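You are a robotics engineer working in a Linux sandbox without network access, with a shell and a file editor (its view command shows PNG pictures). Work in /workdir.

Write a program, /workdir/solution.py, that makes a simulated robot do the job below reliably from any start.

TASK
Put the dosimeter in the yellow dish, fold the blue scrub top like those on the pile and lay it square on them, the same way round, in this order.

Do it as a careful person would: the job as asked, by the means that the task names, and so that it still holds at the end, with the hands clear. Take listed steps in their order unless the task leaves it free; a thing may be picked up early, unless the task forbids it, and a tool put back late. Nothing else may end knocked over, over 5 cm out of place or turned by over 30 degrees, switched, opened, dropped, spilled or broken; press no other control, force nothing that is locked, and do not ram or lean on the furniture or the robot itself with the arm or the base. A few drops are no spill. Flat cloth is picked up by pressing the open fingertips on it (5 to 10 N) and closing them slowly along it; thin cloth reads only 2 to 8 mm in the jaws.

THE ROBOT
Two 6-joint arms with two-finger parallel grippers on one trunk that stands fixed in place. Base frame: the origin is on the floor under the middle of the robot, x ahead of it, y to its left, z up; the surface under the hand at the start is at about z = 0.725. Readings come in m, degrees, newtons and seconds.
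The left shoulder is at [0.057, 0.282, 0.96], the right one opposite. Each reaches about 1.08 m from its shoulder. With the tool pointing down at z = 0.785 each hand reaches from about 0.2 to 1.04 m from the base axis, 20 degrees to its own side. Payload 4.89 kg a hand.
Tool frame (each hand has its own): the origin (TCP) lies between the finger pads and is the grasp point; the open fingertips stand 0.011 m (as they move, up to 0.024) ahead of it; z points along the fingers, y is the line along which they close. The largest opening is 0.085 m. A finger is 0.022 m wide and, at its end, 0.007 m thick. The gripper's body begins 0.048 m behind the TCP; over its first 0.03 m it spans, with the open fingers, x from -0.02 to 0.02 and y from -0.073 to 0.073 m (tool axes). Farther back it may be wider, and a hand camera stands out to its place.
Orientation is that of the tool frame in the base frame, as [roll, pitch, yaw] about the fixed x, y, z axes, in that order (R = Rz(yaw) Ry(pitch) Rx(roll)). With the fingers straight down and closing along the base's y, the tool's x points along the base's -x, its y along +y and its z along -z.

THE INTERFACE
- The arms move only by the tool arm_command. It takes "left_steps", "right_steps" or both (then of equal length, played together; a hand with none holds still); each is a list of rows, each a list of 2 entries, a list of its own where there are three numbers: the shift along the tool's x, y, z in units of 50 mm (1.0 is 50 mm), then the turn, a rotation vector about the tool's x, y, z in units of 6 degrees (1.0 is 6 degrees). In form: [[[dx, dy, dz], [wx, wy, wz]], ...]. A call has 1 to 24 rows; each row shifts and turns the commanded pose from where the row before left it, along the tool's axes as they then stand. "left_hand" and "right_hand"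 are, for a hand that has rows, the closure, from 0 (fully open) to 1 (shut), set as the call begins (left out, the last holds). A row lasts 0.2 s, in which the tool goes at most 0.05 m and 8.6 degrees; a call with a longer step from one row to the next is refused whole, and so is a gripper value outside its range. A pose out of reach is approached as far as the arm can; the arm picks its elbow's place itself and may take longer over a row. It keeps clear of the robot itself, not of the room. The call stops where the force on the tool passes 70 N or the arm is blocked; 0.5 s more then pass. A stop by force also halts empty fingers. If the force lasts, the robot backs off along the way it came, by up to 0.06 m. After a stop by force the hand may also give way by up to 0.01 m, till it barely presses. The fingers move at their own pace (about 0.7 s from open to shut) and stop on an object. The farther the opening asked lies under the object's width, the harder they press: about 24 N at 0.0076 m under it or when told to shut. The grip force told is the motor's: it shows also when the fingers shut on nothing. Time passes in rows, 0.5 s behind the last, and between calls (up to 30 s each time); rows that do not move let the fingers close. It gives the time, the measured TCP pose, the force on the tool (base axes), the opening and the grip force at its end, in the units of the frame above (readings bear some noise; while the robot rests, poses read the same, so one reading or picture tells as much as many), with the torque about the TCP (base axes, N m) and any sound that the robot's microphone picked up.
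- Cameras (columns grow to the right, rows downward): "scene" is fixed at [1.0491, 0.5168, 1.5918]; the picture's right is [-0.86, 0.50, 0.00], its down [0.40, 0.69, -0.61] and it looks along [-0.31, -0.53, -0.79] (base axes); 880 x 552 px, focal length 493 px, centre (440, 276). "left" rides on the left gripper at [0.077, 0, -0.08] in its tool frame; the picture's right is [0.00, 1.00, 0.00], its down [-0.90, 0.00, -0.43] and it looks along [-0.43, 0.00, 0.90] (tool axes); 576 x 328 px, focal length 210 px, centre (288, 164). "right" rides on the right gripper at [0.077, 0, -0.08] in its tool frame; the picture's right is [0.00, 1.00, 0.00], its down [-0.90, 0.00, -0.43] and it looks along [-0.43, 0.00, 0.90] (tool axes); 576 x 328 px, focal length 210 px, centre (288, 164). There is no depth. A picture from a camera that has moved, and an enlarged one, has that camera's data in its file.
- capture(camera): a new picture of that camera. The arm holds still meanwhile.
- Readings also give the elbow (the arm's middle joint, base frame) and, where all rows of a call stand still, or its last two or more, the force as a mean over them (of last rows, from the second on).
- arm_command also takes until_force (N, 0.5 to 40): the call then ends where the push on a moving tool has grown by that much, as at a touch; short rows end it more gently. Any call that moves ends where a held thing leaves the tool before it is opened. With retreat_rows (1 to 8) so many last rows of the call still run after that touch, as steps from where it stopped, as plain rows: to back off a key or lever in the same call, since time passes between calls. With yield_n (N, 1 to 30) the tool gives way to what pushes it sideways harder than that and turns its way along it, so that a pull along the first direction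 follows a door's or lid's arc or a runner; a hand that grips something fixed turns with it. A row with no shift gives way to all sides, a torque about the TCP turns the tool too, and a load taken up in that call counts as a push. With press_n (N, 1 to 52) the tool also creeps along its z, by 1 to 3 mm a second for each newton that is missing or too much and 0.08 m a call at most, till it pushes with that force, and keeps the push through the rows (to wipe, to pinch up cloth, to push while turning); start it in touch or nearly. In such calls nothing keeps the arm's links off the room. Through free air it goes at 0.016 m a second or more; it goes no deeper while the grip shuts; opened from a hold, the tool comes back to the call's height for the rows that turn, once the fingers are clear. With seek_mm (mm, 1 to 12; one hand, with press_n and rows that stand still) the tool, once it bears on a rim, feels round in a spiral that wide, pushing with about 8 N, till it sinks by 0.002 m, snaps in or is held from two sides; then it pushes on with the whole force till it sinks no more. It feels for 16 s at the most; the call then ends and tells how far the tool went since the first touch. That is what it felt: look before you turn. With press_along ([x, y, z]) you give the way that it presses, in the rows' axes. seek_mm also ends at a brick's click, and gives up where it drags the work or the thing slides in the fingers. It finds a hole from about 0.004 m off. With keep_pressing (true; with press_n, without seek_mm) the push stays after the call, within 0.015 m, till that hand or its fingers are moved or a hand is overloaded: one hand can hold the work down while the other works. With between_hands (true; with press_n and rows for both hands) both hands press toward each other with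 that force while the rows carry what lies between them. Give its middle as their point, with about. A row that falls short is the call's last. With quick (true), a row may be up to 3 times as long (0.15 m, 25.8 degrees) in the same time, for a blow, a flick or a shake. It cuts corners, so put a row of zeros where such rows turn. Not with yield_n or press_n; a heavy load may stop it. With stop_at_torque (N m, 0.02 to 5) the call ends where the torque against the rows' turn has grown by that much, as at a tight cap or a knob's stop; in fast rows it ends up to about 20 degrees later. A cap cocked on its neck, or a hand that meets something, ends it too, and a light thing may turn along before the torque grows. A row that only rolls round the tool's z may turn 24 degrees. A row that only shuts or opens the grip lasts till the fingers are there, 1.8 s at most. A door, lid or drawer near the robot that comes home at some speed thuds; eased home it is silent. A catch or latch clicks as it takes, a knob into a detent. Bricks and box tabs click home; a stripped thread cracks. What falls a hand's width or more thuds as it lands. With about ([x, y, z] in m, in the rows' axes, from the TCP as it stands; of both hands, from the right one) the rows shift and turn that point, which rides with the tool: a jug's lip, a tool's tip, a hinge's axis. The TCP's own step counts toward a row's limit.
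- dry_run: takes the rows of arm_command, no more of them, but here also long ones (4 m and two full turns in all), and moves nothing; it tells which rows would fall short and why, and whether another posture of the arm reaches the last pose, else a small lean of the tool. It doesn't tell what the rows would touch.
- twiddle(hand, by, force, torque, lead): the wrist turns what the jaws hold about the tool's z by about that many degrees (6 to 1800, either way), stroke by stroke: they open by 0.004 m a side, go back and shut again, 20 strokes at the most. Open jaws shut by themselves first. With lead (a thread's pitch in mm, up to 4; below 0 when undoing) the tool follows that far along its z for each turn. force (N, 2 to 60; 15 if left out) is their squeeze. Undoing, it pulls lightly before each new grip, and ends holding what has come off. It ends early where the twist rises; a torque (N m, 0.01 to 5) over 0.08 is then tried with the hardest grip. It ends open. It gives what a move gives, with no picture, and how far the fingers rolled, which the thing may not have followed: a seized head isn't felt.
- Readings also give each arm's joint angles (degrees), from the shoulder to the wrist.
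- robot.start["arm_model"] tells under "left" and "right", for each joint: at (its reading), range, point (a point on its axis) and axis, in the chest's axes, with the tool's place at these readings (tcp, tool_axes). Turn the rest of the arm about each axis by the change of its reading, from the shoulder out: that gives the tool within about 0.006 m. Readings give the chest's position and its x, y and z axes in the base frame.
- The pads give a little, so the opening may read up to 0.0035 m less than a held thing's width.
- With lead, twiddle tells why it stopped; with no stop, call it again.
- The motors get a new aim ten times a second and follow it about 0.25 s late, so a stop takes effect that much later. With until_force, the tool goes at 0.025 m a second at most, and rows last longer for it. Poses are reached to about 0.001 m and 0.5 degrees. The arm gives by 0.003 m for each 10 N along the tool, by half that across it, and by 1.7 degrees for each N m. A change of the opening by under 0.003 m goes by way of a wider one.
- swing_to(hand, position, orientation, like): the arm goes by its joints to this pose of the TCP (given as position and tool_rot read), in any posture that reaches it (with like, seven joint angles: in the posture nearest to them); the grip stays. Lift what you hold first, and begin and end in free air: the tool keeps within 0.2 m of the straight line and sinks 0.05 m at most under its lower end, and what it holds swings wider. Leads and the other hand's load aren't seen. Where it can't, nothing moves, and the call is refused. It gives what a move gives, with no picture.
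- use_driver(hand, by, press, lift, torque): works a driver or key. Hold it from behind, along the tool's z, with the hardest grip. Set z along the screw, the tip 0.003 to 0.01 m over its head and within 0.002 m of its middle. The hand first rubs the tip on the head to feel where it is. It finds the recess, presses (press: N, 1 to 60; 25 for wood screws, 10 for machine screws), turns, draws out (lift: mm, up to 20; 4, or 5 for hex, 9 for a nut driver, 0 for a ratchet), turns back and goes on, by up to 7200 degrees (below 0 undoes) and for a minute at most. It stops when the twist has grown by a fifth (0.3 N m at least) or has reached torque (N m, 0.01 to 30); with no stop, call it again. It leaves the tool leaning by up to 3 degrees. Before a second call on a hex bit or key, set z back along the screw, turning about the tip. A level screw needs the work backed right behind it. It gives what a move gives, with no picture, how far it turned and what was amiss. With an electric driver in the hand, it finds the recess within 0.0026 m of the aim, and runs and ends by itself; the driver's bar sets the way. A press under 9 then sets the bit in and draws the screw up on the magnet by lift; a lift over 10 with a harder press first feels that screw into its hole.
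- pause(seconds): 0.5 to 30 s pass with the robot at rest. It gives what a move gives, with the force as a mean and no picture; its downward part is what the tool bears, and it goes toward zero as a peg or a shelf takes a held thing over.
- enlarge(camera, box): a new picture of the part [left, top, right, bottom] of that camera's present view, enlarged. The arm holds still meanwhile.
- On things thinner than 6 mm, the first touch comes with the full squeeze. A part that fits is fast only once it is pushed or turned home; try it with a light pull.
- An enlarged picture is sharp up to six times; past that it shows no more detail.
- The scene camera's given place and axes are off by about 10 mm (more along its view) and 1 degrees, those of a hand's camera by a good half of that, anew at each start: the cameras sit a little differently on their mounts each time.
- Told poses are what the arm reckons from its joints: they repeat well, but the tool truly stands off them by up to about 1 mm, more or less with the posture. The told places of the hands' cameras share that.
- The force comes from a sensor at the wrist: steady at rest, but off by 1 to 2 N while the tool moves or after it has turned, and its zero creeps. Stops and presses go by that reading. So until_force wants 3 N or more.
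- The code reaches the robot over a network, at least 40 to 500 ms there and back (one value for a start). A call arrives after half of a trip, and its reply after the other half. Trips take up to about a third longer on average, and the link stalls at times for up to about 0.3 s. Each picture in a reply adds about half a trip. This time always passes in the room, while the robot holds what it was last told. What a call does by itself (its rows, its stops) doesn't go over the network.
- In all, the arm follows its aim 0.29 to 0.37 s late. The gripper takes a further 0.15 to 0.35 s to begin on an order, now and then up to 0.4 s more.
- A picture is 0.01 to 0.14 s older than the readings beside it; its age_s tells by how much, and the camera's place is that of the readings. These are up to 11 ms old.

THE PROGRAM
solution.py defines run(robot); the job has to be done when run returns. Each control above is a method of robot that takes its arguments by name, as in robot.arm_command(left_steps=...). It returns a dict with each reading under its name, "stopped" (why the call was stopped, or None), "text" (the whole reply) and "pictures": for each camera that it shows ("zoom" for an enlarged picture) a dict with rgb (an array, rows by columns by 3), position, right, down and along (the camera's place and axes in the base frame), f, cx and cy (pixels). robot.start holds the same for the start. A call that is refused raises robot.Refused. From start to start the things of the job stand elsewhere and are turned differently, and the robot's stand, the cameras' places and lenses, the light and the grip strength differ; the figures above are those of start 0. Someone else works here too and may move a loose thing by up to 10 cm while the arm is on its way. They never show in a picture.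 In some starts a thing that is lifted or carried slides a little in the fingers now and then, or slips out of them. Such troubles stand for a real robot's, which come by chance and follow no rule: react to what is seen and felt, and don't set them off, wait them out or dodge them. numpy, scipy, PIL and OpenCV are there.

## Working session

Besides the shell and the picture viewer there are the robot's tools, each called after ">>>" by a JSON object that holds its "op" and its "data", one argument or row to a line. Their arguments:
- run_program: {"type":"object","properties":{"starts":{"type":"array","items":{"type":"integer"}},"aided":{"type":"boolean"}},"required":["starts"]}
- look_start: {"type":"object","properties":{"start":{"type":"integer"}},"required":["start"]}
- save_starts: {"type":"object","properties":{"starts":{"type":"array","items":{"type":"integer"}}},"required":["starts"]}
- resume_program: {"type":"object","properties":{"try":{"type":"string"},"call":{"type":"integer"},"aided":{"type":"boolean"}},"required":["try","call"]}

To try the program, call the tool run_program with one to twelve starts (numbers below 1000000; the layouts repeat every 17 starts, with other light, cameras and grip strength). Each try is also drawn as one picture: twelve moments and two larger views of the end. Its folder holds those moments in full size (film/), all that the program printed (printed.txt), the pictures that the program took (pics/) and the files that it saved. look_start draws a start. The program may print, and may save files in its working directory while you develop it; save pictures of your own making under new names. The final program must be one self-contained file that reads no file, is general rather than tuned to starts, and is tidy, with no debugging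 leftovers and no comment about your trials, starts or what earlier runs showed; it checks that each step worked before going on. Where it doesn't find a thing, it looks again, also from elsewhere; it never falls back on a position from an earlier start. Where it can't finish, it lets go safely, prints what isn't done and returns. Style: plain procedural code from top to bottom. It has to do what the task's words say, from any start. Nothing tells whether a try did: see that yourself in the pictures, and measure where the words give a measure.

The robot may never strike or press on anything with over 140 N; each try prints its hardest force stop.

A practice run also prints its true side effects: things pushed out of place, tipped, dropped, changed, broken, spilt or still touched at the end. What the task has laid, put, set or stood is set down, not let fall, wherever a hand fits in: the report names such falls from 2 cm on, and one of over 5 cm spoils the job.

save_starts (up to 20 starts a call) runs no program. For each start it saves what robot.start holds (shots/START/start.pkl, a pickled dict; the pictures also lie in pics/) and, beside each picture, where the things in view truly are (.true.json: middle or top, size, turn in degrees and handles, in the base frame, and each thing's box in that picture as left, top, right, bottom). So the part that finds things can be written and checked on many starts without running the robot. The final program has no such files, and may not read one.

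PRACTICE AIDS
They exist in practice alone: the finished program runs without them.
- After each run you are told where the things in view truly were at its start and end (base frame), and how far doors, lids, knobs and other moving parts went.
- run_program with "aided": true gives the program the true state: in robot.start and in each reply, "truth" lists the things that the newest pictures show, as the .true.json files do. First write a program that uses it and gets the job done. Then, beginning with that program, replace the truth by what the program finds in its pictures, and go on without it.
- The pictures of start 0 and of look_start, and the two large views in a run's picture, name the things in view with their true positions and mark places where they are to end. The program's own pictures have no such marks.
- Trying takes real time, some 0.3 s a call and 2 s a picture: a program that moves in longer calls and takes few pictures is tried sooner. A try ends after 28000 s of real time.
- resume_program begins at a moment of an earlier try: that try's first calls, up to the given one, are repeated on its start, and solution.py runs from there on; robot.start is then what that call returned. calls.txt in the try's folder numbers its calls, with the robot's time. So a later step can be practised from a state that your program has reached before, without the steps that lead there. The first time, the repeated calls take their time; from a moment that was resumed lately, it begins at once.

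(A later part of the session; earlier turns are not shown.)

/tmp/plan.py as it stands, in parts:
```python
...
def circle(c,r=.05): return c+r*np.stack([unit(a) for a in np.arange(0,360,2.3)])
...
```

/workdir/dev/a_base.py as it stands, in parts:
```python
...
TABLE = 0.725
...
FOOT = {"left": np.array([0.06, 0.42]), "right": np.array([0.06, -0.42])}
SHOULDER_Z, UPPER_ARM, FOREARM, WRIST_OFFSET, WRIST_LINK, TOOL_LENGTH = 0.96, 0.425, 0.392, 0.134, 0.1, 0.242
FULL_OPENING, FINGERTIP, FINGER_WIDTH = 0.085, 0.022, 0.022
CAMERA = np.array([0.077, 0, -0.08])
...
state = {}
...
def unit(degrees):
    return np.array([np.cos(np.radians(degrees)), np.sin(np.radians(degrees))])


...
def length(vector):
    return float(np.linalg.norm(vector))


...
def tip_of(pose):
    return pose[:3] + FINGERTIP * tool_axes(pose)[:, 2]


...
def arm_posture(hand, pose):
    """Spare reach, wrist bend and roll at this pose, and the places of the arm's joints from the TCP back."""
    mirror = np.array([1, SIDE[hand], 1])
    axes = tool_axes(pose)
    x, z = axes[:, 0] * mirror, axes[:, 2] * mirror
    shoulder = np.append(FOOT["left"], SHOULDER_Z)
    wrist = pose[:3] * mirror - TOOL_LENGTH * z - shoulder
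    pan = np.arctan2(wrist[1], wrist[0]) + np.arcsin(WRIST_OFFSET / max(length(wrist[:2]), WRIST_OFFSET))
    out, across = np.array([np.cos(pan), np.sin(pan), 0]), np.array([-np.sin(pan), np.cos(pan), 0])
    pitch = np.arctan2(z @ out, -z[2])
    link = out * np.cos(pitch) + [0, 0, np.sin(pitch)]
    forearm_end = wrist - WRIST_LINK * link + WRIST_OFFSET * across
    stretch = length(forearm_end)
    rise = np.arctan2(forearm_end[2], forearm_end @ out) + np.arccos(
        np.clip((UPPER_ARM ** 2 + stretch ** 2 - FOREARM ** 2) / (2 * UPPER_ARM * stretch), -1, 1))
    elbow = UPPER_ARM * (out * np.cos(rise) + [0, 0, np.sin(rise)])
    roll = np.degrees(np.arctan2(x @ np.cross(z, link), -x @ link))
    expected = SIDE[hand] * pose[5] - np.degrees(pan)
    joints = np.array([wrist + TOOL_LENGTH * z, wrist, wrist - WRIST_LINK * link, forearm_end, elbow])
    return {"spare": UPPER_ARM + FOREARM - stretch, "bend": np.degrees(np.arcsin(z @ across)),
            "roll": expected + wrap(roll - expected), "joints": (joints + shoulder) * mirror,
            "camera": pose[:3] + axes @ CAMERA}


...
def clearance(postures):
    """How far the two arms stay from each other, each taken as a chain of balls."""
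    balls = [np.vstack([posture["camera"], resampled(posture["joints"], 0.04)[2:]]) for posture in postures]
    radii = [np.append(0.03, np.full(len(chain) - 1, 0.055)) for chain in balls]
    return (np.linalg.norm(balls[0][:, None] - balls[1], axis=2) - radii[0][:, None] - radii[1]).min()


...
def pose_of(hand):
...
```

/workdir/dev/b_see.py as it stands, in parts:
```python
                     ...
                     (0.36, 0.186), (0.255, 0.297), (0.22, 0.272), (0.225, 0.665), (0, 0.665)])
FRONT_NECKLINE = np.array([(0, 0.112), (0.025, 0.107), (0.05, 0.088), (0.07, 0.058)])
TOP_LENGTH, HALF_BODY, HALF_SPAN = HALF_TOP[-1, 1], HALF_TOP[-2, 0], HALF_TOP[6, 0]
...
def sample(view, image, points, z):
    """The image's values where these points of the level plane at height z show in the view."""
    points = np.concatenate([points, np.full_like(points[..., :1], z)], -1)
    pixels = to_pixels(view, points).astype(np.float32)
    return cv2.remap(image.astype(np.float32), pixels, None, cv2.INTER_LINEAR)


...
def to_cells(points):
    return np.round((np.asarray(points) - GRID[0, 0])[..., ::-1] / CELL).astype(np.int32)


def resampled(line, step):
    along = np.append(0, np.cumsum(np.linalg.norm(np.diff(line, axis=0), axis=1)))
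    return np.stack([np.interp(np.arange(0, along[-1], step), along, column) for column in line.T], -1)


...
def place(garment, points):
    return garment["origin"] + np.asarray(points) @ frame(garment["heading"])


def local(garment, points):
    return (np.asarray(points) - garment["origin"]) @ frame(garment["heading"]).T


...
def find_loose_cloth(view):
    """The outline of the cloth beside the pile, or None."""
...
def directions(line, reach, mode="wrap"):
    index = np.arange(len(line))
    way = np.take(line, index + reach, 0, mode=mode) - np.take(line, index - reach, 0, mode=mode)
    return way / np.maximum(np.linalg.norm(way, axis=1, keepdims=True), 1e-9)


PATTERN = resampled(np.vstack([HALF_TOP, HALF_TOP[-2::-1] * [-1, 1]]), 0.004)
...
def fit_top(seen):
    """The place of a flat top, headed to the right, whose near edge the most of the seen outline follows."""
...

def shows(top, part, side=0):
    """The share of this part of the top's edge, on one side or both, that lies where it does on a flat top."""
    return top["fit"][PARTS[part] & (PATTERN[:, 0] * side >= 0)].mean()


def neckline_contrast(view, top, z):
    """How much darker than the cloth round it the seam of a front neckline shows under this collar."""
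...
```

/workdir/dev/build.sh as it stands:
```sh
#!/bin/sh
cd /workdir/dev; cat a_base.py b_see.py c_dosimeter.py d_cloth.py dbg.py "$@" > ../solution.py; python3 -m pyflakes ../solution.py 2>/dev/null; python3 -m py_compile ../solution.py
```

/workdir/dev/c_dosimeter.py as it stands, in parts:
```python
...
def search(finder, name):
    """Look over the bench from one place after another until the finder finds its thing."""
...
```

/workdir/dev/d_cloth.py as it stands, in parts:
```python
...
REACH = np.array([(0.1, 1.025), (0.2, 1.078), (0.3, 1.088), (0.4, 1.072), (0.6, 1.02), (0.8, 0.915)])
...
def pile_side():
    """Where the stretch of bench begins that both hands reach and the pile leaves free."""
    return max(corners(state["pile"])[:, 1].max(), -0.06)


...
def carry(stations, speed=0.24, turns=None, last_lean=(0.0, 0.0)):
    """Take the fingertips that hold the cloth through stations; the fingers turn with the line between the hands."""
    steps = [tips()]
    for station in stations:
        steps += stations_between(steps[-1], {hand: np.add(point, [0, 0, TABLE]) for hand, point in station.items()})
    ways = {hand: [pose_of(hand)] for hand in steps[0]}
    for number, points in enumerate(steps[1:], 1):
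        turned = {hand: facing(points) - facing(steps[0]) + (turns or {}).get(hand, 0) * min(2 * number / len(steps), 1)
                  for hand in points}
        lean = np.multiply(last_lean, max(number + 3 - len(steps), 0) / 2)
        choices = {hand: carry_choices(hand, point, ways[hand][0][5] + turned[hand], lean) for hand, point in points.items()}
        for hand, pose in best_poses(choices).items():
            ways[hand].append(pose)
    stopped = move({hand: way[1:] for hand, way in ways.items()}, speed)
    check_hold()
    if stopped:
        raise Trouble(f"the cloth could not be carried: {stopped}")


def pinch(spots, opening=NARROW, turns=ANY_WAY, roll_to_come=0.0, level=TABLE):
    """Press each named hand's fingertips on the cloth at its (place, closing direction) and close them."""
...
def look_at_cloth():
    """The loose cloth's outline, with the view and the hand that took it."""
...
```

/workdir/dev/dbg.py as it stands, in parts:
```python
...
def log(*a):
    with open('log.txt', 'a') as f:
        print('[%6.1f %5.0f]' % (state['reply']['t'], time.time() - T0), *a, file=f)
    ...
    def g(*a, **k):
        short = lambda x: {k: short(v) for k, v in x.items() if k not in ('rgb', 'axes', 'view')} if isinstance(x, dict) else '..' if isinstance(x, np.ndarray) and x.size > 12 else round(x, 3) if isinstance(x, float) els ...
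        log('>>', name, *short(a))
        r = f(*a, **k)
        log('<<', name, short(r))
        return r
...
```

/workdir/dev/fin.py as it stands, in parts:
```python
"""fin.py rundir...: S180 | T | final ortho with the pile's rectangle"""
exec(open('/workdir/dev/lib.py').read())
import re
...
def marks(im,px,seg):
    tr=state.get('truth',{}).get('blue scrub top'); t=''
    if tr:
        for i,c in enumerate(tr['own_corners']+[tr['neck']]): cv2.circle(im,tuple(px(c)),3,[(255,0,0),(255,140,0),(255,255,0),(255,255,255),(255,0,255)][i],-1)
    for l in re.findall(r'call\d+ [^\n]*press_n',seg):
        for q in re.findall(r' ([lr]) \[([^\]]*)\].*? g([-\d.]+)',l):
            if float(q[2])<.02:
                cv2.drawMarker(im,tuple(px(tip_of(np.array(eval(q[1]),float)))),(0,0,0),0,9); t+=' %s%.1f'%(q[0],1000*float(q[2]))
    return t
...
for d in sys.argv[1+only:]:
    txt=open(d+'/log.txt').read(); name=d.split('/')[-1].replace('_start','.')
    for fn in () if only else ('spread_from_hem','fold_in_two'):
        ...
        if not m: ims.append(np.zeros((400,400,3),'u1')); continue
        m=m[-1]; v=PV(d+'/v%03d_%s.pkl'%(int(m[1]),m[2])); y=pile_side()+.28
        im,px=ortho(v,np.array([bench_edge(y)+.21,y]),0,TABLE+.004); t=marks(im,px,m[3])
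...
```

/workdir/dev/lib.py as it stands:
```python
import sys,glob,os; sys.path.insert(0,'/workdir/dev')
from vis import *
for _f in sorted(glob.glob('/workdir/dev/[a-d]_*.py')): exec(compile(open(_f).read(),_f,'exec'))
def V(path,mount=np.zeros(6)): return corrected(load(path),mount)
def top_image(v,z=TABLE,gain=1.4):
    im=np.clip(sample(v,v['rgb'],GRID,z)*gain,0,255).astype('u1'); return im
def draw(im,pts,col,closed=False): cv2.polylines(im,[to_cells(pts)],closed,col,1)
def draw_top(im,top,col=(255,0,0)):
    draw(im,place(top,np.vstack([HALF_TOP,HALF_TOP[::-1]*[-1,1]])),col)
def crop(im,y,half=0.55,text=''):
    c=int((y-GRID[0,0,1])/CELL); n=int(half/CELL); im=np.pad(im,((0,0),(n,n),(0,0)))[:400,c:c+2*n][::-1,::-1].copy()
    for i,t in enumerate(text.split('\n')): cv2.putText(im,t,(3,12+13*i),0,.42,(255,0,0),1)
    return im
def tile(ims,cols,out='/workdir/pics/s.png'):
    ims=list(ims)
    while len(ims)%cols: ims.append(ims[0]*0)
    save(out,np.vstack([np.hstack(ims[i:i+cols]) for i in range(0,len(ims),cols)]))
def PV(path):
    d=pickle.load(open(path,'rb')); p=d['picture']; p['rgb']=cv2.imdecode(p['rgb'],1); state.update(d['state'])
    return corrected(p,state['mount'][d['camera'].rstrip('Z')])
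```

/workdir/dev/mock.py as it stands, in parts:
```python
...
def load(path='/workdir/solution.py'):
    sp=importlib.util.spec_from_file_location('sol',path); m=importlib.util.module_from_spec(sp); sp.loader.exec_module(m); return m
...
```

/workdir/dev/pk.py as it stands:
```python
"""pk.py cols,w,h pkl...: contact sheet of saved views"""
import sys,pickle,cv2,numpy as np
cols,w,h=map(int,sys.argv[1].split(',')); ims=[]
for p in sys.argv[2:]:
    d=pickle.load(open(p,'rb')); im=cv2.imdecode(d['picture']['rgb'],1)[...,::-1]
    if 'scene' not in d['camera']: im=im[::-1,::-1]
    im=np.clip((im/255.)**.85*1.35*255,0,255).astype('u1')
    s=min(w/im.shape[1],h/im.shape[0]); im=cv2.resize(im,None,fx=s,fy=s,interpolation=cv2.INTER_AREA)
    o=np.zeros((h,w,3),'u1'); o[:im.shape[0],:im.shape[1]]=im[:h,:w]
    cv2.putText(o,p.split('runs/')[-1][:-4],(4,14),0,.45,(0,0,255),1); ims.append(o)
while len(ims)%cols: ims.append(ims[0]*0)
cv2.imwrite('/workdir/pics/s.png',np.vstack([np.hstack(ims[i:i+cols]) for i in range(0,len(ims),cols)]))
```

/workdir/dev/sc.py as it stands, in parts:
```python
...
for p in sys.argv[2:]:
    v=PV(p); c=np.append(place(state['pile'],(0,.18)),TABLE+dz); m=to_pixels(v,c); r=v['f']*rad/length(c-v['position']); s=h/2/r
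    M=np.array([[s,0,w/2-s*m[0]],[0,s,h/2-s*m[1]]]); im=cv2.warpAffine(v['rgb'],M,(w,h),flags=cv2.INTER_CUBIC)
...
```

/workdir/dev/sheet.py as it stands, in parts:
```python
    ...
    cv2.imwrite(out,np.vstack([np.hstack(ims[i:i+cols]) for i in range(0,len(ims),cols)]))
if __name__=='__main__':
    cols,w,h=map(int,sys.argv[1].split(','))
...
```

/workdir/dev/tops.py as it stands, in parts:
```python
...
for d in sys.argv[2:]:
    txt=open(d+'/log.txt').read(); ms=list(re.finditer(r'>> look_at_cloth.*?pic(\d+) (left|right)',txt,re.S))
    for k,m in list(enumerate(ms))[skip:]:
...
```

```bash
cd /workdir && cat > dev/dd.py <<'EOF'
"""dd.py cols rundir...: all views that were given to fit_top"""
exec(open('/workdir/dev/lib.py').read())
import re
def dviews(dirs):
    for d in dirs:
        txt=open(d+'/log.txt').read(); ms=list(re.finditer(r'>> look_at_cloth.*?pic(\d+) (left|right)',txt,re.S))
        for k,m in enumerate(ms):
            seg=txt[m.end():ms[k+1].start() if k+1<len(ms) else None]
            if '>> fit_top' in seg: yield d.split('/')[-1].replace('_start','.')+'#'+m[1], d+'/v%03d_%s.pkl'%(int(m[1]),m[2]), seg
if __name__=='__main__':
  ims=[]
  for name,p,seg in dviews(sys.argv[2:]):
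    v=PV(p); im=top_image(v); g=cv2.GaussianBlur(im.astype('f4'),(0,0),0.8); im=np.clip(g+1.5*(g-cv2.GaussianBlur(g,(0,0),4)),0,255).astype('u1')
    o=find_loose_cloth(v); top=fit_top({'outline':o}); t=name+' %.2f h%.0f'%(top['score'],top['heading'])
    if top['score']>.45:
        for q in place(top,PATTERN[::4]): cv2.circle(im,tuple(to_cells(q)),0,(255,0,0),-1)
    for l in re.findall(r'call\d+ [^\n]*press_n',seg):
        for q in re.findall(r' ([lr]) \[([^\]]*)\].*? g([-\d.]+)',l):
            if float(q[2])<.02: cv2.drawMarker(im,tuple(to_cells(tip_of(np.array(eval(q[1]),float))[:2])),(0,0,0),0,9); t+=' %s%.1f'%(q[0],1000*float(q[2]))
    ims.append(crop(im,pile_side()+.36,.44)[20:350].copy()); cv2.putText(ims[-1],t,(3,12),0,.45,(200,0,0),1)
  tile(ims,int(sys.argv[1]))
EOF
python3 dev/dd.py 3 runs/013_start*
```

```text
(no output)
```

View /workdir/pics/s.png

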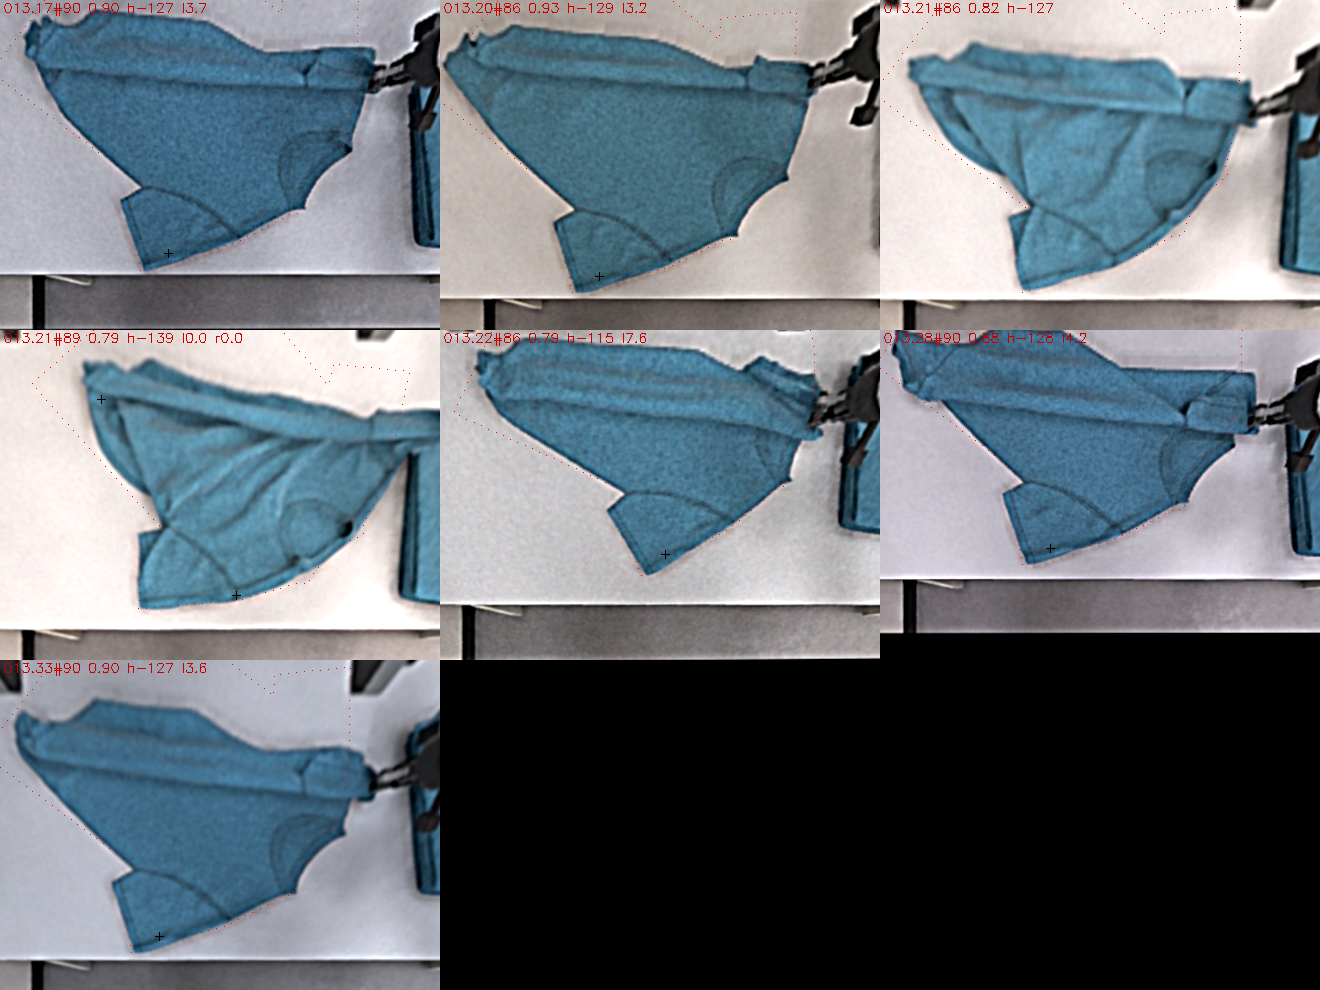

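```bash
cd /workdir && grep -E "^ *(90|91|92|93)\b" runs/013_start21/calls.txt | cut -c1-700; python3 dev/pk.py 1,880,552 runs/013_start21/v094_scene.pkl; python3 - <<'EOF'
exec(open('/workdir/dev/lib.py').read())
for l,r in (([1.006, 0.646, 0.877, 30, 3, 5],[0.614, 0.364, 0.879, 21, 12, 29]),([1.007, 0.648, 0.873, 30, 3, 5],[0.619, 0.372, 0.847, 21, 12, 29]),([1.037, 0.655, 0.75, 30, 3, 5],[0.63, 0.388, 0.75, 21, 12, 29])):
    P=[arm_posture('left',np.array(l,float)),arm_posture('right',np.array(r,float))]
    print(clearance(P),[ (round(p['spare'],3),round(p['bend']),p['joints'].round(2).tolist()) for p in P])
EOF
```

```text
90 122.5 s arm_command
91 126.0 s arm_command
92 127.9 s arm_command
93 129.6 s arm_command
0.1777750283563193 [(0.059, -9, [[1.01, 0.65, 0.88], [0.89, 0.63, 1.09], [0.8, 0.6, 1.04], [0.75, 0.72, 1.04], [0.41, 0.57, 1.15]]), (0.042, 8, [[0.61, 0.36, 0.88], [0.53, 0.31, 1.1], [0.47, 0.25, 1.06], [0.57, 0.16, 1.06], [0.31, -0.13, 1.14]])]
0.17889712344729447 [(0.058, -9, [[1.01, 0.65, 0.87], [0.89, 0.64, 1.08], [0.81, 0.6, 1.03], [0.75, 0.72, 1.03], [0.41, 0.57, 1.15]]), (0.036, 8, [[0.62, 0.37, 0.85], [0.53, 0.32, 1.07], [0.47, 0.25, 1.03], [0.57, 0.17, 1.03], [0.32, -0.12, 1.11]])]
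0.16496909567910245 [(0.029, -9, [[1.04, 0.66, 0.75], [0.92, 0.64, 0.96], [0.84, 0.61, 0.91], [0.78, 0.73, 0.91], [0.44, 0.59, 1.04]]), (0.019, 8, [[0.63, 0.39, 0.75], [0.54, 0.34, 0.97], [0.48, 0.27, 0.93], [0.58, 0.18, 0.93], [0.34, -0.1, 1.03]])]
```

View /workdir/pics/s.png

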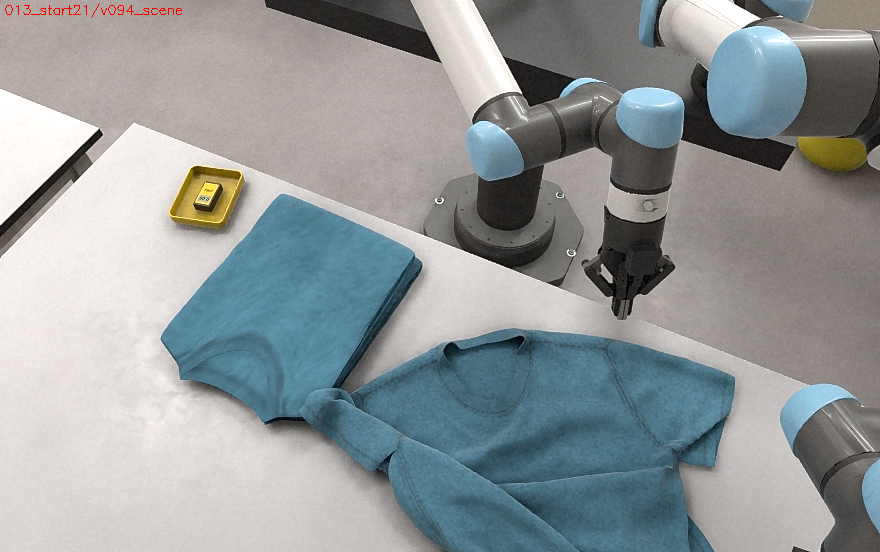

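```bash
cd /workdir && python3 - <<'EOF'
exec(open('/workdir/dev/lib.py').read())
import json
L=json.load(open('dev/layouts.json'))
for k,l in L.items():
    pile={'origin':np.array(l['c'])+0.181*unit(l['yaw']),'heading':l['yaw'],'width':.28,'length':.362}
    out=[]
    for up in (0.41,0.35,0.27,0.2,0.13):
        a=[al for al in np.arange(-0.1,0.3,.002) if length(place(pile,(al-.14,.339))-FOOT['left'])<np.interp(up+.039,*REACH.T)]
        out.append(round(a[0],3))
    d=local(pile,l.get('dish',[0,0])[:2])
    print(k,l['c'],l['yaw'],l['xe'],np.array(out),'dish',d.round(2))
EOF
```

```text
0 [0.847, -0.222] 4.0 0.61 [-0.048 -0.066 -0.082 -0.076 -0.052] dish [-0.28  0.22]
1 [0.854, -0.203] 2.0 0.61 [-0.072 -0.09  -0.1   -0.1   -0.074] dish [-0.26  0.23]
2 [0.815, -0.097] 3.0 0.56 [-0.1 -0.1 -0.1 -0.1 -0.1] dish [-0.24  0.24]
3 [0.82, -0.289] -2.0 0.56 [-0.032 -0.05  -0.064 -0.06  -0.034] dish [-0.26  0.2 ]
4 [0.786, -0.095] -2.0 0.56 [-0.1 -0.1 -0.1 -0.1 -0.1] dish [-0.26  0.3 ]
5 [0.927, -0.194] -2.0 0.61 [-0.044 -0.064 -0.08  -0.074 -0.046] dish [-0.25  0.32]
7 [0.822, -0.468] -5.0 0.56 [0.146 0.126 0.11  0.116 0.142] dish [-0.27  0.22]
8 [0.793, -0.143] 1.0 0.56 [-0.1 -0.1 -0.1 -0.1 -0.1] dish [-0.24  0.28]
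9 [0.912, -0.308] -5.0 0.56 [0.048 0.028 0.01  0.016 0.044] dish [-0.29  0.41]
10 [0.854, -0.153] 4.0 0.61 [-0.1 -0.1 -0.1 -0.1 -0.1] dish [-0.24  0.24]
12 [0.833, -0.094] -5.0 0.56 [-0.1 -0.1 -0.1 -0.1 -0.1] dish [-0.27  0.22]
13 [0.828, -0.488] -3.0 0.56 [0.176 0.158 0.142 0.148 0.174] dish [-0.28  0.32]
14 [0.871, -0.14] 6.0 0.61 [-0.098 -0.1   -0.1   -0.1   -0.1  ] dish [-0.24  0.32]
15 [0.785, -0.094] 3.0 0.56 [-0.1 -0.1 -0.1 -0.1 -0.1] dish [-0.24  0.27]
6 [0.87, -0.21] 3 0.61 [-0.048 -0.066 -0.082 -0.076 -0.05 ] dish [0.26 1.04]
11 [0.9, -0.17] 1 0.66 [-0.074 -0.092 -0.1   -0.1   -0.076] dish [0.19 1.08]
16 [0.86, -0.075] 2 0.56 [-0.1 -0.1 -0.1 -0.1 -0.1] dish [0.1  1.04]
```

```bash
cd /workdir && grep -H -E "<< (neckline_contrast)" runs/*/log.txt | cut -c1-100; grep -H -c "leftZ" runs/01[0-3]*/log.txt | tr '\n' ' '; python3 dev/dd.py 4 runs/012_start* ; python3 - <<'EOF'
import cv2
im=cv2.imread('/workdir/pics/s.png'); cv2.imwrite('/workdir/pics/s.png',cv2.resize(im,None,fx=.72,fy=.72,interpolation=cv2.INTER_AREA)); print(im.shape)
EOF
```

```text
runs/010_start1/log.txt:[ 159.6  1098] << neckline_contrast 0.09445553
runs/010_start1/log.txt:[ 196.8  1462] << neckline_contrast 0.0062788962
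runs/010_start1/log.txt:[ 209.9  1570] << neckline_contrast 0.0
runs/010_start1/log.txt:[ 251.7  2120] << neckline_contrast 0.063472465
runs/010_start12/log.txt:[ 125.3   948] << neckline_contrast 0.013467887
runs/010_start5/log.txt:[ 121.0   943] << neckline_contrast 0.10622001
runs/010_start5/log.txt:[ 152.7  1263] << neckline_contrast -0.0006050587
runs/010_start5/log.txt:[ 164.5  1342] << neckline_contrast 0.0
runs/010_start8/log.txt:[ 129.9  1031] << neckline_contrast 0.017843533
runs/010_start8/log.txt:[ 173.8  1458] << neckline_contrast 0.12359385
runs/011_start1/log.txt:[ 153.8   872] << neckline_contrast 0.05884719
runs/011_start12/log.txt:[ 130.7   887] << neckline_contrast -0.00029044092
runs/011_start18/log.txt:[ 142.0   805] << neckline_contrast 0.09060955
runs/011_start3/log.txt:[ 133.1   952] << neckline_contrast 0.10758205
runs/011_start5/log.txt:[ 117.7   734] << neckline_contrast 0.06964341
runs/011_start8/log.txt:[ 130.4   820] << neckline_contrast 0.0058671003
runs/012_start0/log.txt:[ 141.7   758] << neckline_contrast 0.09650774
runs/012_start1/log.txt:[ 157.5   850] << neckline_contrast 0.008686924
runs/012_start12/log.txt:[ 130.6   795] << neckline_contrast 0.013693286
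runs/013_start17/log.txt:[ 137.3   866] << neckline_contrast 0.10787277
runs/013_start20/log.txt:[ 131.7   917] << neckline_contrast 0.12691379
runs/013_start22/log.txt:[ 157.4  1023] << neckline_contrast 0.0325202
runs/013_start28/log.txt:[ 132.8   934] << neckline_contrast 0.12745395
runs/013_start33/log.txt:[ 139.1   830] << neckline_contrast 0.108308986
runs/010_start0/log.txt:7 runs/010_start1/log.txt:9 runs/010_start12/log.txt:7 runs/010_start3/log.txt:6 runs/010_start5/log.txt:8 runs/010_start8/log.txt:7 runs/011_start1/log.txt:7 runs/011_start12/log.txt:8 runs/011_start18/log.txt:8 runs/011_start3/log.txt:7 runs/011_start5/log.txt:7 runs/011_start8/log.txt:7 runs/012_start0/log.txt:9 runs/012_start1/log.txt:7 runs/012_start10/log.txt:7 runs/012_start12/log.txt:8 runs/012_start16/log.txt:6 runs/012_start6/log.txt:6 runs/013_start17/log.txt:9 runs/013_start20/log.txt:8 runs/013_start21/log.txt:6 runs/013_start22/log.txt:8 runs/013_start28/log.txt:9 runs/013_start33/log.txt:9 (552, 880, 3)Traceback (most recent call last):
  File "/workdir/dev/dd.py", line 21, in <module>
    tile(ims,int(sys.argv[1]))
    ~~~~^^^^^^^^^^^^^^^^^^^^^^
  File "<string>", line 17, in tile
    return _nx.concatenate(arrs, 0, dtype=dtype, casting=casting)
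           ~~~~~~~~~~~~~~~^^^^^^^^^^^^^^^^^^^^^^^^^^^^^^^^^^^^^^^
ValueError: need at least one array to concatenate
```

View /workdir/pics/s.png

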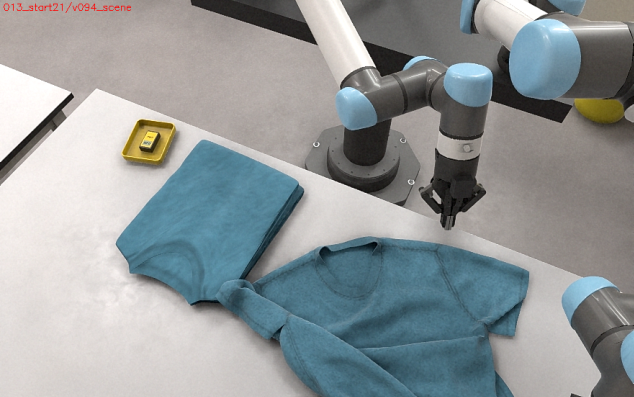

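```bash
cd /workdir && cat > /tmp/nk.py <<'EOF'
exec(open('/workdir/dev/lib.py').read())
import re,time
SEAM = resampled(np.vstack([FRONT_NECKLINE[:0:-1] * [-1, 1], FRONT_NECKLINE]), 0.003)
def find_neckline(view, top, z, roam=0.036):
    cell=0.0015
    steps = np.arange(-roam, roam + 0.001, cell)
    shifts = np.stack(np.meshgrid(steps, steps), -1).reshape(-1, 1, 2)
    blur = 0.0013 * view["f"] / length(np.append(top["origin"], z) - view["position"])
    shades = cv2.GaussianBlur(np.log(view["rgb"][..., 1:].mean(2) + 1), (0, 0), blur)
    outward = directions(SEAM, 3, "clip") @ [[0, 1], [-1, 0]]
    best = (-1, None)
    for wider in (0.85, 0.93, 1.0, 1.07):
        seam, beside = (sample(view, shades, place(top, SEAM * [wider, 1] + shifts + out * outward), z) for out in (0, 0.007))
        contrasts = np.percentile(ndimage.gaussian_filter1d(beside - seam, 2, axis=1), 30, axis=1)
        best = max(best, (contrasts.max(), shifts[contrasts.argmax(), 0], wider), key=lambda found: found[0])
    return best
ims=[]
cases=[]
for f in sorted(glob.glob('runs/01[0-3]*/log.txt')):
    d=os.path.dirname(f); txt=open(f).read()
    for m in re.finditer(r"pic(\d+) (leftZ|rightZ)\s*\n[^\n]*>> neckline_contrast[^\n]*'origin': array\(\[ *([-\d.]+) *, *([-\d.]+) *\]\), 'heading': ([-\d.]+)[^\n]*\n[^\n]*<< neckline_contrast ([-\d.]+)",txt):
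        cases.append((d+'/v%03d_%s.pkl'%(int(m[1]),m[2]),{'origin':np.array([float(m[3]),float(m[4])]),'heading':float(m[5])},float(m[6])))
cases+=[('runs/013_start21/v086_left.pkl',{'origin':np.array([.747,.2]),'heading':-127.},9),('runs/013_start21/v089_left.pkl',{'origin':np.array([.699,.18]),'heading':-139.},9)]
for p,top,old in cases:
    v=PV(p); t=time.time(); c,s,w=find_neckline(v,top,TABLE+.004); print(p[5:],'%.3f -> %.3f'%(old,c),s.round(3),w,'%.2fs'%(time.time()-t))
    a=(np.arange(150)-75)*.002; P=place(top,np.stack(np.meshgrid(a,a+.08),-1)); im=sample(v,v['rgb'],P,TABLE+.004); im=np.clip(im*170/np.median(im[...,2]),0,255).astype('u1')
    for q in (SEAM*[w,1]+s)[::6]: im[int((q[1]-.08)/.002+75),int(q[0]/.002+75)]=(255,0,0)
    cv2.putText(im,'%.3f'%c,(3,145),0,.45,(255,255,0),1); ims.append(im)
tile(ims,9)
EOF
python3 /tmp/nk.py
```

```text
010_start1/v092_rightZ.pkl 0.094 -> 0.116 [ 0.005 -0.004] 1.07 0.12s
010_start1/v104_leftZ.pkl 0.006 -> 0.023 [-0.033 -0.004] 0.85 0.12s
010_start1/v108_leftZ.pkl 0.000 -> 0.000 [-0.036 -0.036] 0.85 0.12s
010_start1/v124_leftZ.pkl 0.063 -> 0.138 [-0.001 -0.013] 1.07 0.12s
010_start12/v093_rightZ.pkl 0.013 -> 0.017 [-0.015  0.005] 1.07 0.18s
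010_start5/v089_rightZ.pkl 0.106 -> 0.126 [ 0.003 -0.003] 1.07 0.18s
010_start5/v101_leftZ.pkl -0.001 -> 0.024 [ 0.036 -0.006] 1.07 0.18s
010_start5/v105_leftZ.pkl 0.000 -> 0.000 [-0.036 -0.036] 0.85 0.17s
010_start8/v091_rightZ.pkl 0.018 -> 0.024 [ 0.011 -0.028] 1.0 0.14s
010_start8/v107_leftZ.pkl 0.124 -> 0.129 [ 0.003 -0.003] 1.0 0.15s
011_start1/v089_leftZ.pkl 0.059 -> 0.117 [ 0.012 -0.009] 1.07 0.15s
011_start12/v091_leftZ.pkl -0.000 -> 0.017 [0.023 0.024] 0.93 0.15s
011_start18/v090_leftZ.pkl 0.091 -> 0.115 [ 0.006 -0.007] 1.07 0.15s
011_start3/v087_leftZ.pkl 0.108 -> 0.132 [ 0.002 -0.003] 1.07 0.15s
011_start5/v087_leftZ.pkl 0.070 -> 0.098 [ 0.002 -0.006] 1.07 0.15s
011_start8/v086_leftZ.pkl 0.006 -> 0.011 [-0.015  0.023] 0.85 0.15s
012_start0/v091_leftZ.pkl 0.097 -> 0.131 [ 0.005 -0.006] 1.07 0.15s
012_start1/v090_leftZ.pkl 0.009 -> 0.029 [0.023 0.014] 1.07 0.15s
012_start12/v090_leftZ.pkl 0.014 -> 0.020 [0.032 0.03 ] 1.07 0.15s
013_start17/v091_leftZ.pkl 0.108 -> 0.124 [ 0.003 -0.003] 1.07 0.15s
013_start20/v087_leftZ.pkl 0.127 -> 0.124 [ 0.005 -0.003] 1.07 0.15s
013_start22/v087_leftZ.pkl 0.033 -> 0.047 [ 0.    -0.012] 1.07 0.15s
013_start28/v091_leftZ.pkl 0.127 -> 0.135 [-0.003 -0.001] 1.0 0.15s
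013_start33/v091_leftZ.pkl 0.108 -> 0.131 [ 0.003 -0.004] 1.07 0.15s
013_start21/v086_left.pkl 9.000 -> 0.097 [0.    0.029] 0.93 0.15s
013_start21/v089_left.pkl 9.000 -> 0.083 [-0.001  0.029] 0.93 0.15s/tmp/nk.py:26: RuntimeWarning: invalid value encountered in divide
  a=(np.arange(150)-75)*.002; P=place(top,np.stack(np.meshgrid(a,a+.08),-1)); im=sample(v,v['rgb'],P,TABLE+.004); im=np.clip(im*170/np.median(im[...,2]),0,255).astype('u1')
/tmp/nk.py:26: RuntimeWarning: invalid value encountered in cast
  a=(np.arange(150)-75)*.002; P=place(top,np.stack(np.meshgrid(a,a+.08),-1)); im=sample(v,v['rgb'],P,TABLE+.004); im=np.clip(im*170/np.median(im[...,2]),0,255).astype('u1')
```

View /workdir/pics/s.png

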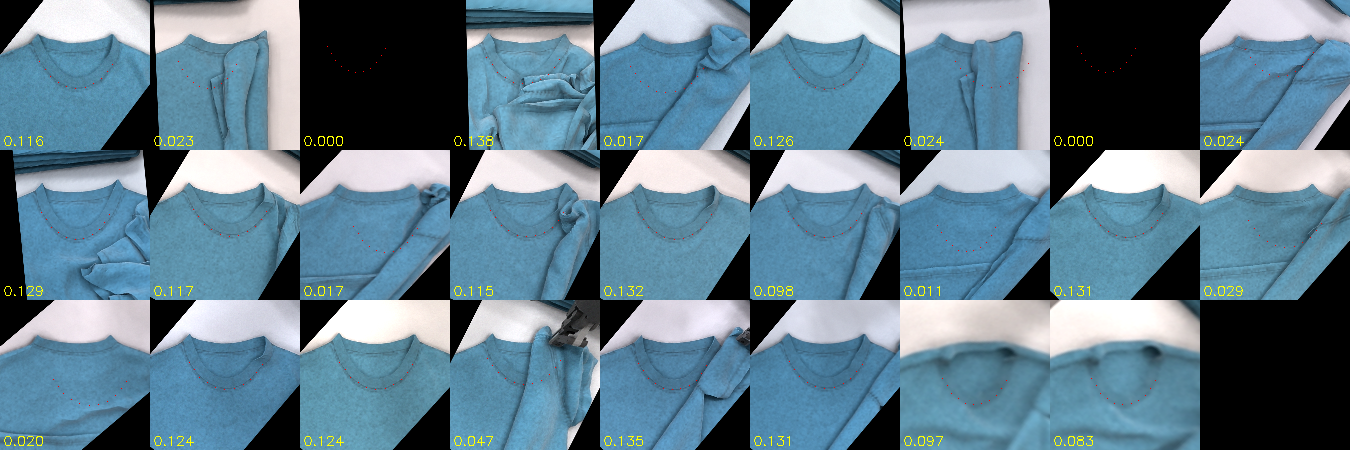

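```bash
cd /workdir && for p in 38 45 50; do sed "s/2, axis=1), 30, axis=1)/2, axis=1), $p, axis=1)/; s/(0.85, 0.93, 1.0, 1.07)/(0.93,1.05)/" /tmp/nk.py > /tmp/nk2.py; python3 /tmp/nk2.py 2>/dev/null | awk '{print $4}' | sort -n | tr '\n' ' '; echo; done
```

```text
0.000 0.000 0.017 0.022 0.024 0.024 0.026 0.031 0.035 0.050 0.072 0.096 0.099 0.104 0.117 0.120 0.125 0.130 0.133 0.135 0.138 0.139 0.140 0.140 0.142 0.144 
0.000 0.000 0.019 0.027 0.028 0.028 0.029 0.038 0.048 0.082 0.097 0.099 0.101 0.117 0.123 0.126 0.130 0.136 0.139 0.139 0.140 0.144 0.148 0.153 0.157 0.161 
0.000 0.000 0.027 0.029 0.031 0.031 0.034 0.046 0.054 0.100 0.101 0.103 0.119 0.126 0.129 0.129 0.138 0.141 0.144 0.146 0.148 0.150 0.150 0.164 0.169 0.170 
```

```bash
cd /workdir/dev && cp d_cloth.py old5_d_cloth.txt && python3 - <<'EOF'
import re
s=open('a_base.py').read()
s=s.replace('''    joints = np.array([wrist + TOOL_LENGTH * z, wrist, wrist - WRIST_LINK * link, forearm_end, elbow])
''','''    joints = np.array([wrist + TOOL_LENGTH * z, wrist, wrist - WRIST_LINK * link, forearm_end, elbow,
                       elbow - ELBOW_WIDTH * across, -WRIST_OFFSET * across])
''')
s=s.replace('''SHOULDER_Z, UPPER_ARM, FOREARM, WRIST_OFFSET, WRIST_LINK, TOOL_LENGTH = 0.96, 0.425, 0.392, 0.134, 0.1, 0.242
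''','''SHOULDER_Z, UPPER_ARM, ELBOW_WIDTH, FOREARM = 0.96, 0.425, 0.17, 0.392
WRIST_OFFSET, WRIST_LINK, TOOL_LENGTH = 0.134, 0.1, 0.242
''')
s=s.replace('''        if stopped:
            return stopped
    return None
''','''        if stopped:
            return stopped
    short = [hand for hand, way in ways.items() if length(pose_of(hand)[:3] - way[-1, :3]) > 0.03]
    return f"the {short[0]} hand fell short" if short else None
''')
open('a_base.py','w').write(s)
s=open('b_see.py').read()
s=s.replace("FRONT_NECKLINE = np.array([(0, 0.112), (0.025, 0.107), (0.05, 0.088), (0.07, 0.058)])","FRONT_NECKLINE = np.array([(0, 0.108), (0.026, 0.103), (0.053, 0.084), (0.074, 0.054)])")
s=s[:s.index('def shows(')]+'''def find_neckline(view, top, z):
    """The top's place moved to where the dark seam of its front neckline shows, or None."""
    seam = resampled(np.vstack([FRONT_NECKLINE[:0:-1] * [-1, 1], FRONT_NECKLINE]), 0.003)
    outward = directions(seam, 3, "clip") @ [[0, 1], [-1, 0]]
    shifts = np.array(list(itertools.product(np.arange(-0.039, 0.04, 0.0015), repeat=2)))
    seams = np.vstack([seam * [narrowed, 1] + shifts[:, None] for narrowed in (1.0, 0.89)])
    blur = 0.0013 * view["f"] / length(np.append(top["origin"], z) - view["position"])
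    shades = cv2.GaussianBlur(np.log(view["rgb"][..., 1:].mean(2) + 1), (0, 0), blur)
    on, beside = (sample(view, shades, place(top, seams + out * outward), z) for out in (0, 0.007))
    contrasts = np.median(ndimage.gaussian_filter1d(beside - on, 2, axis=1), axis=1)
    log("neckline", contrasts.max(), shifts[contrasts.argmax() % len(shifts)])
    if contrasts.max() < 0.07:
        return None
    return dict(top, origin=place(top, shifts[contrasts.argmax() % len(shifts)]))
'''
open('b_see.py','w').write(s)
EOF
echo "def log(*a): print(*a)" >> lib.py; cd ..; python3 - <<'EOF'
exec(open('/workdir/dev/lib.py').read())
import re
np.set_printoptions(precision=3,suppress=True)
for d in sorted(glob.glob('runs/01[23]_*')):
    cur={}; out=[]
    for l in open(d+'/log.txt'):
        m=re.search(r'call(\d+) ',l)
        if m:
            for q in re.findall(r' ([lr]) \[([^\]]*)\] F',l): cur[q[0]]=np.array(eval(q[1]),float)
            if len(cur)==2: out.append((round(clearance([arm_posture('left',cur['l']),arm_posture('right',cur['r'])]),3),int(m[1])))
    print(d,[(float(a),b) for a,b in sorted(out)[:4]])
for d in sorted(glob.glob('runs/013_*')):
    txt=open(d+'/log.txt').read()
    m=re.search(r"folded [\d.]+ \{'origin': array\(\[ *([-\d.]+) *, *([-\d.]+) *\]\), 'heading': ([-\d.]+).*?pic(\d+) leftZ",txt,re.S)
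    if not m: continue
    fold={'origin':np.array([float(m[1]),float(m[2])]),'heading':float(m[3])}
    v=PV(d+'/v%03d_leftZ.pkl'%int(m[4])); t=find_neckline(v,dict(fold,origin=place(fold,(0,-.34))),TABLE+.012); print('T',local(fold,t['origin']))
    v=PV(sorted(glob.glob(d+'/v*_rightZ.pkl'))[-1]); t=find_neckline(v,state['pile'],TABLE+.055); print('F',t and local(state['pile'],t['origin']), local(state['pile'],state['truth']['blue scrub top']['neck'][:2]))
EOF
```

```text
runs/012_start0 [(0.029, 148), (0.036, 152), (0.04, 140), (0.042, 141)]
runs/012_start1 [(0.074, 94), (0.076, 93), (0.084, 92), (0.272, 74)]
runs/012_start10 [(0.248, 81), (0.269, 84), (0.278, 83), (0.28, 82)]
runs/012_start12 [(0.272, 83), (0.273, 81), (0.275, 82), (0.276, 37)]
runs/012_start16 [(0.165, 97), (0.182, 98), (0.185, 99), (0.222, 33)]
runs/012_start6 [(0.299, 100), (0.32, 71), (0.33, 30), (0.33, 97)]
runs/013_start17 [(0.028, 139), (0.034, 135), (0.037, 130), (0.038, 132)]
runs/013_start20 [(0.027, 135), (0.032, 126), (0.032, 127), (0.033, 128)]
runs/013_start21 [(0.016, 91), (0.027, 92), (0.027, 93), (0.072, 95)]
runs/013_start22 [(0.025, 131), (0.039, 125), (0.041, 127), (0.042, 128)]
runs/013_start28 [(0.027, 133), (0.032, 129), (0.035, 139), (0.039, 130)]
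runs/013_start33 [(0.032, 131), (0.032, 132), (0.033, 130), (0.033, 137)]
neckline 0.15277186 [-0.004 -0.004]
T [-0.005 -0.344]
neckline 0.118418165 [0.021 0.003]
F [0.021 0.003] [0.028 0.027]
neckline 0.15483896 [-0.004  0.   ]
T [-0.004 -0.34 ]
neckline 0.120036505 [0.024 0.005]
F [0.024 0.005] [0.024 0.026]
neckline 0.12913565 [-0.018 -0.012]
T [-0.018 -0.352]
neckline 0.13176253 [ 0.02 -0.01]
F [ 0.02  -0.011] [0.02  0.012]
neckline 0.15079063 [-0.006 -0.004]
T [-0.006 -0.345]
neckline 0.16235152 [ 0.012 -0.001]
F [ 0.012 -0.001] [0.019 0.038]
neckline 0.15234147 [-0.009 -0.009]
T [-0.009 -0.349]
neckline 0.10309501 [ 0.026 -0.003]
F [ 0.026 -0.003] [0.028 0.025]
```

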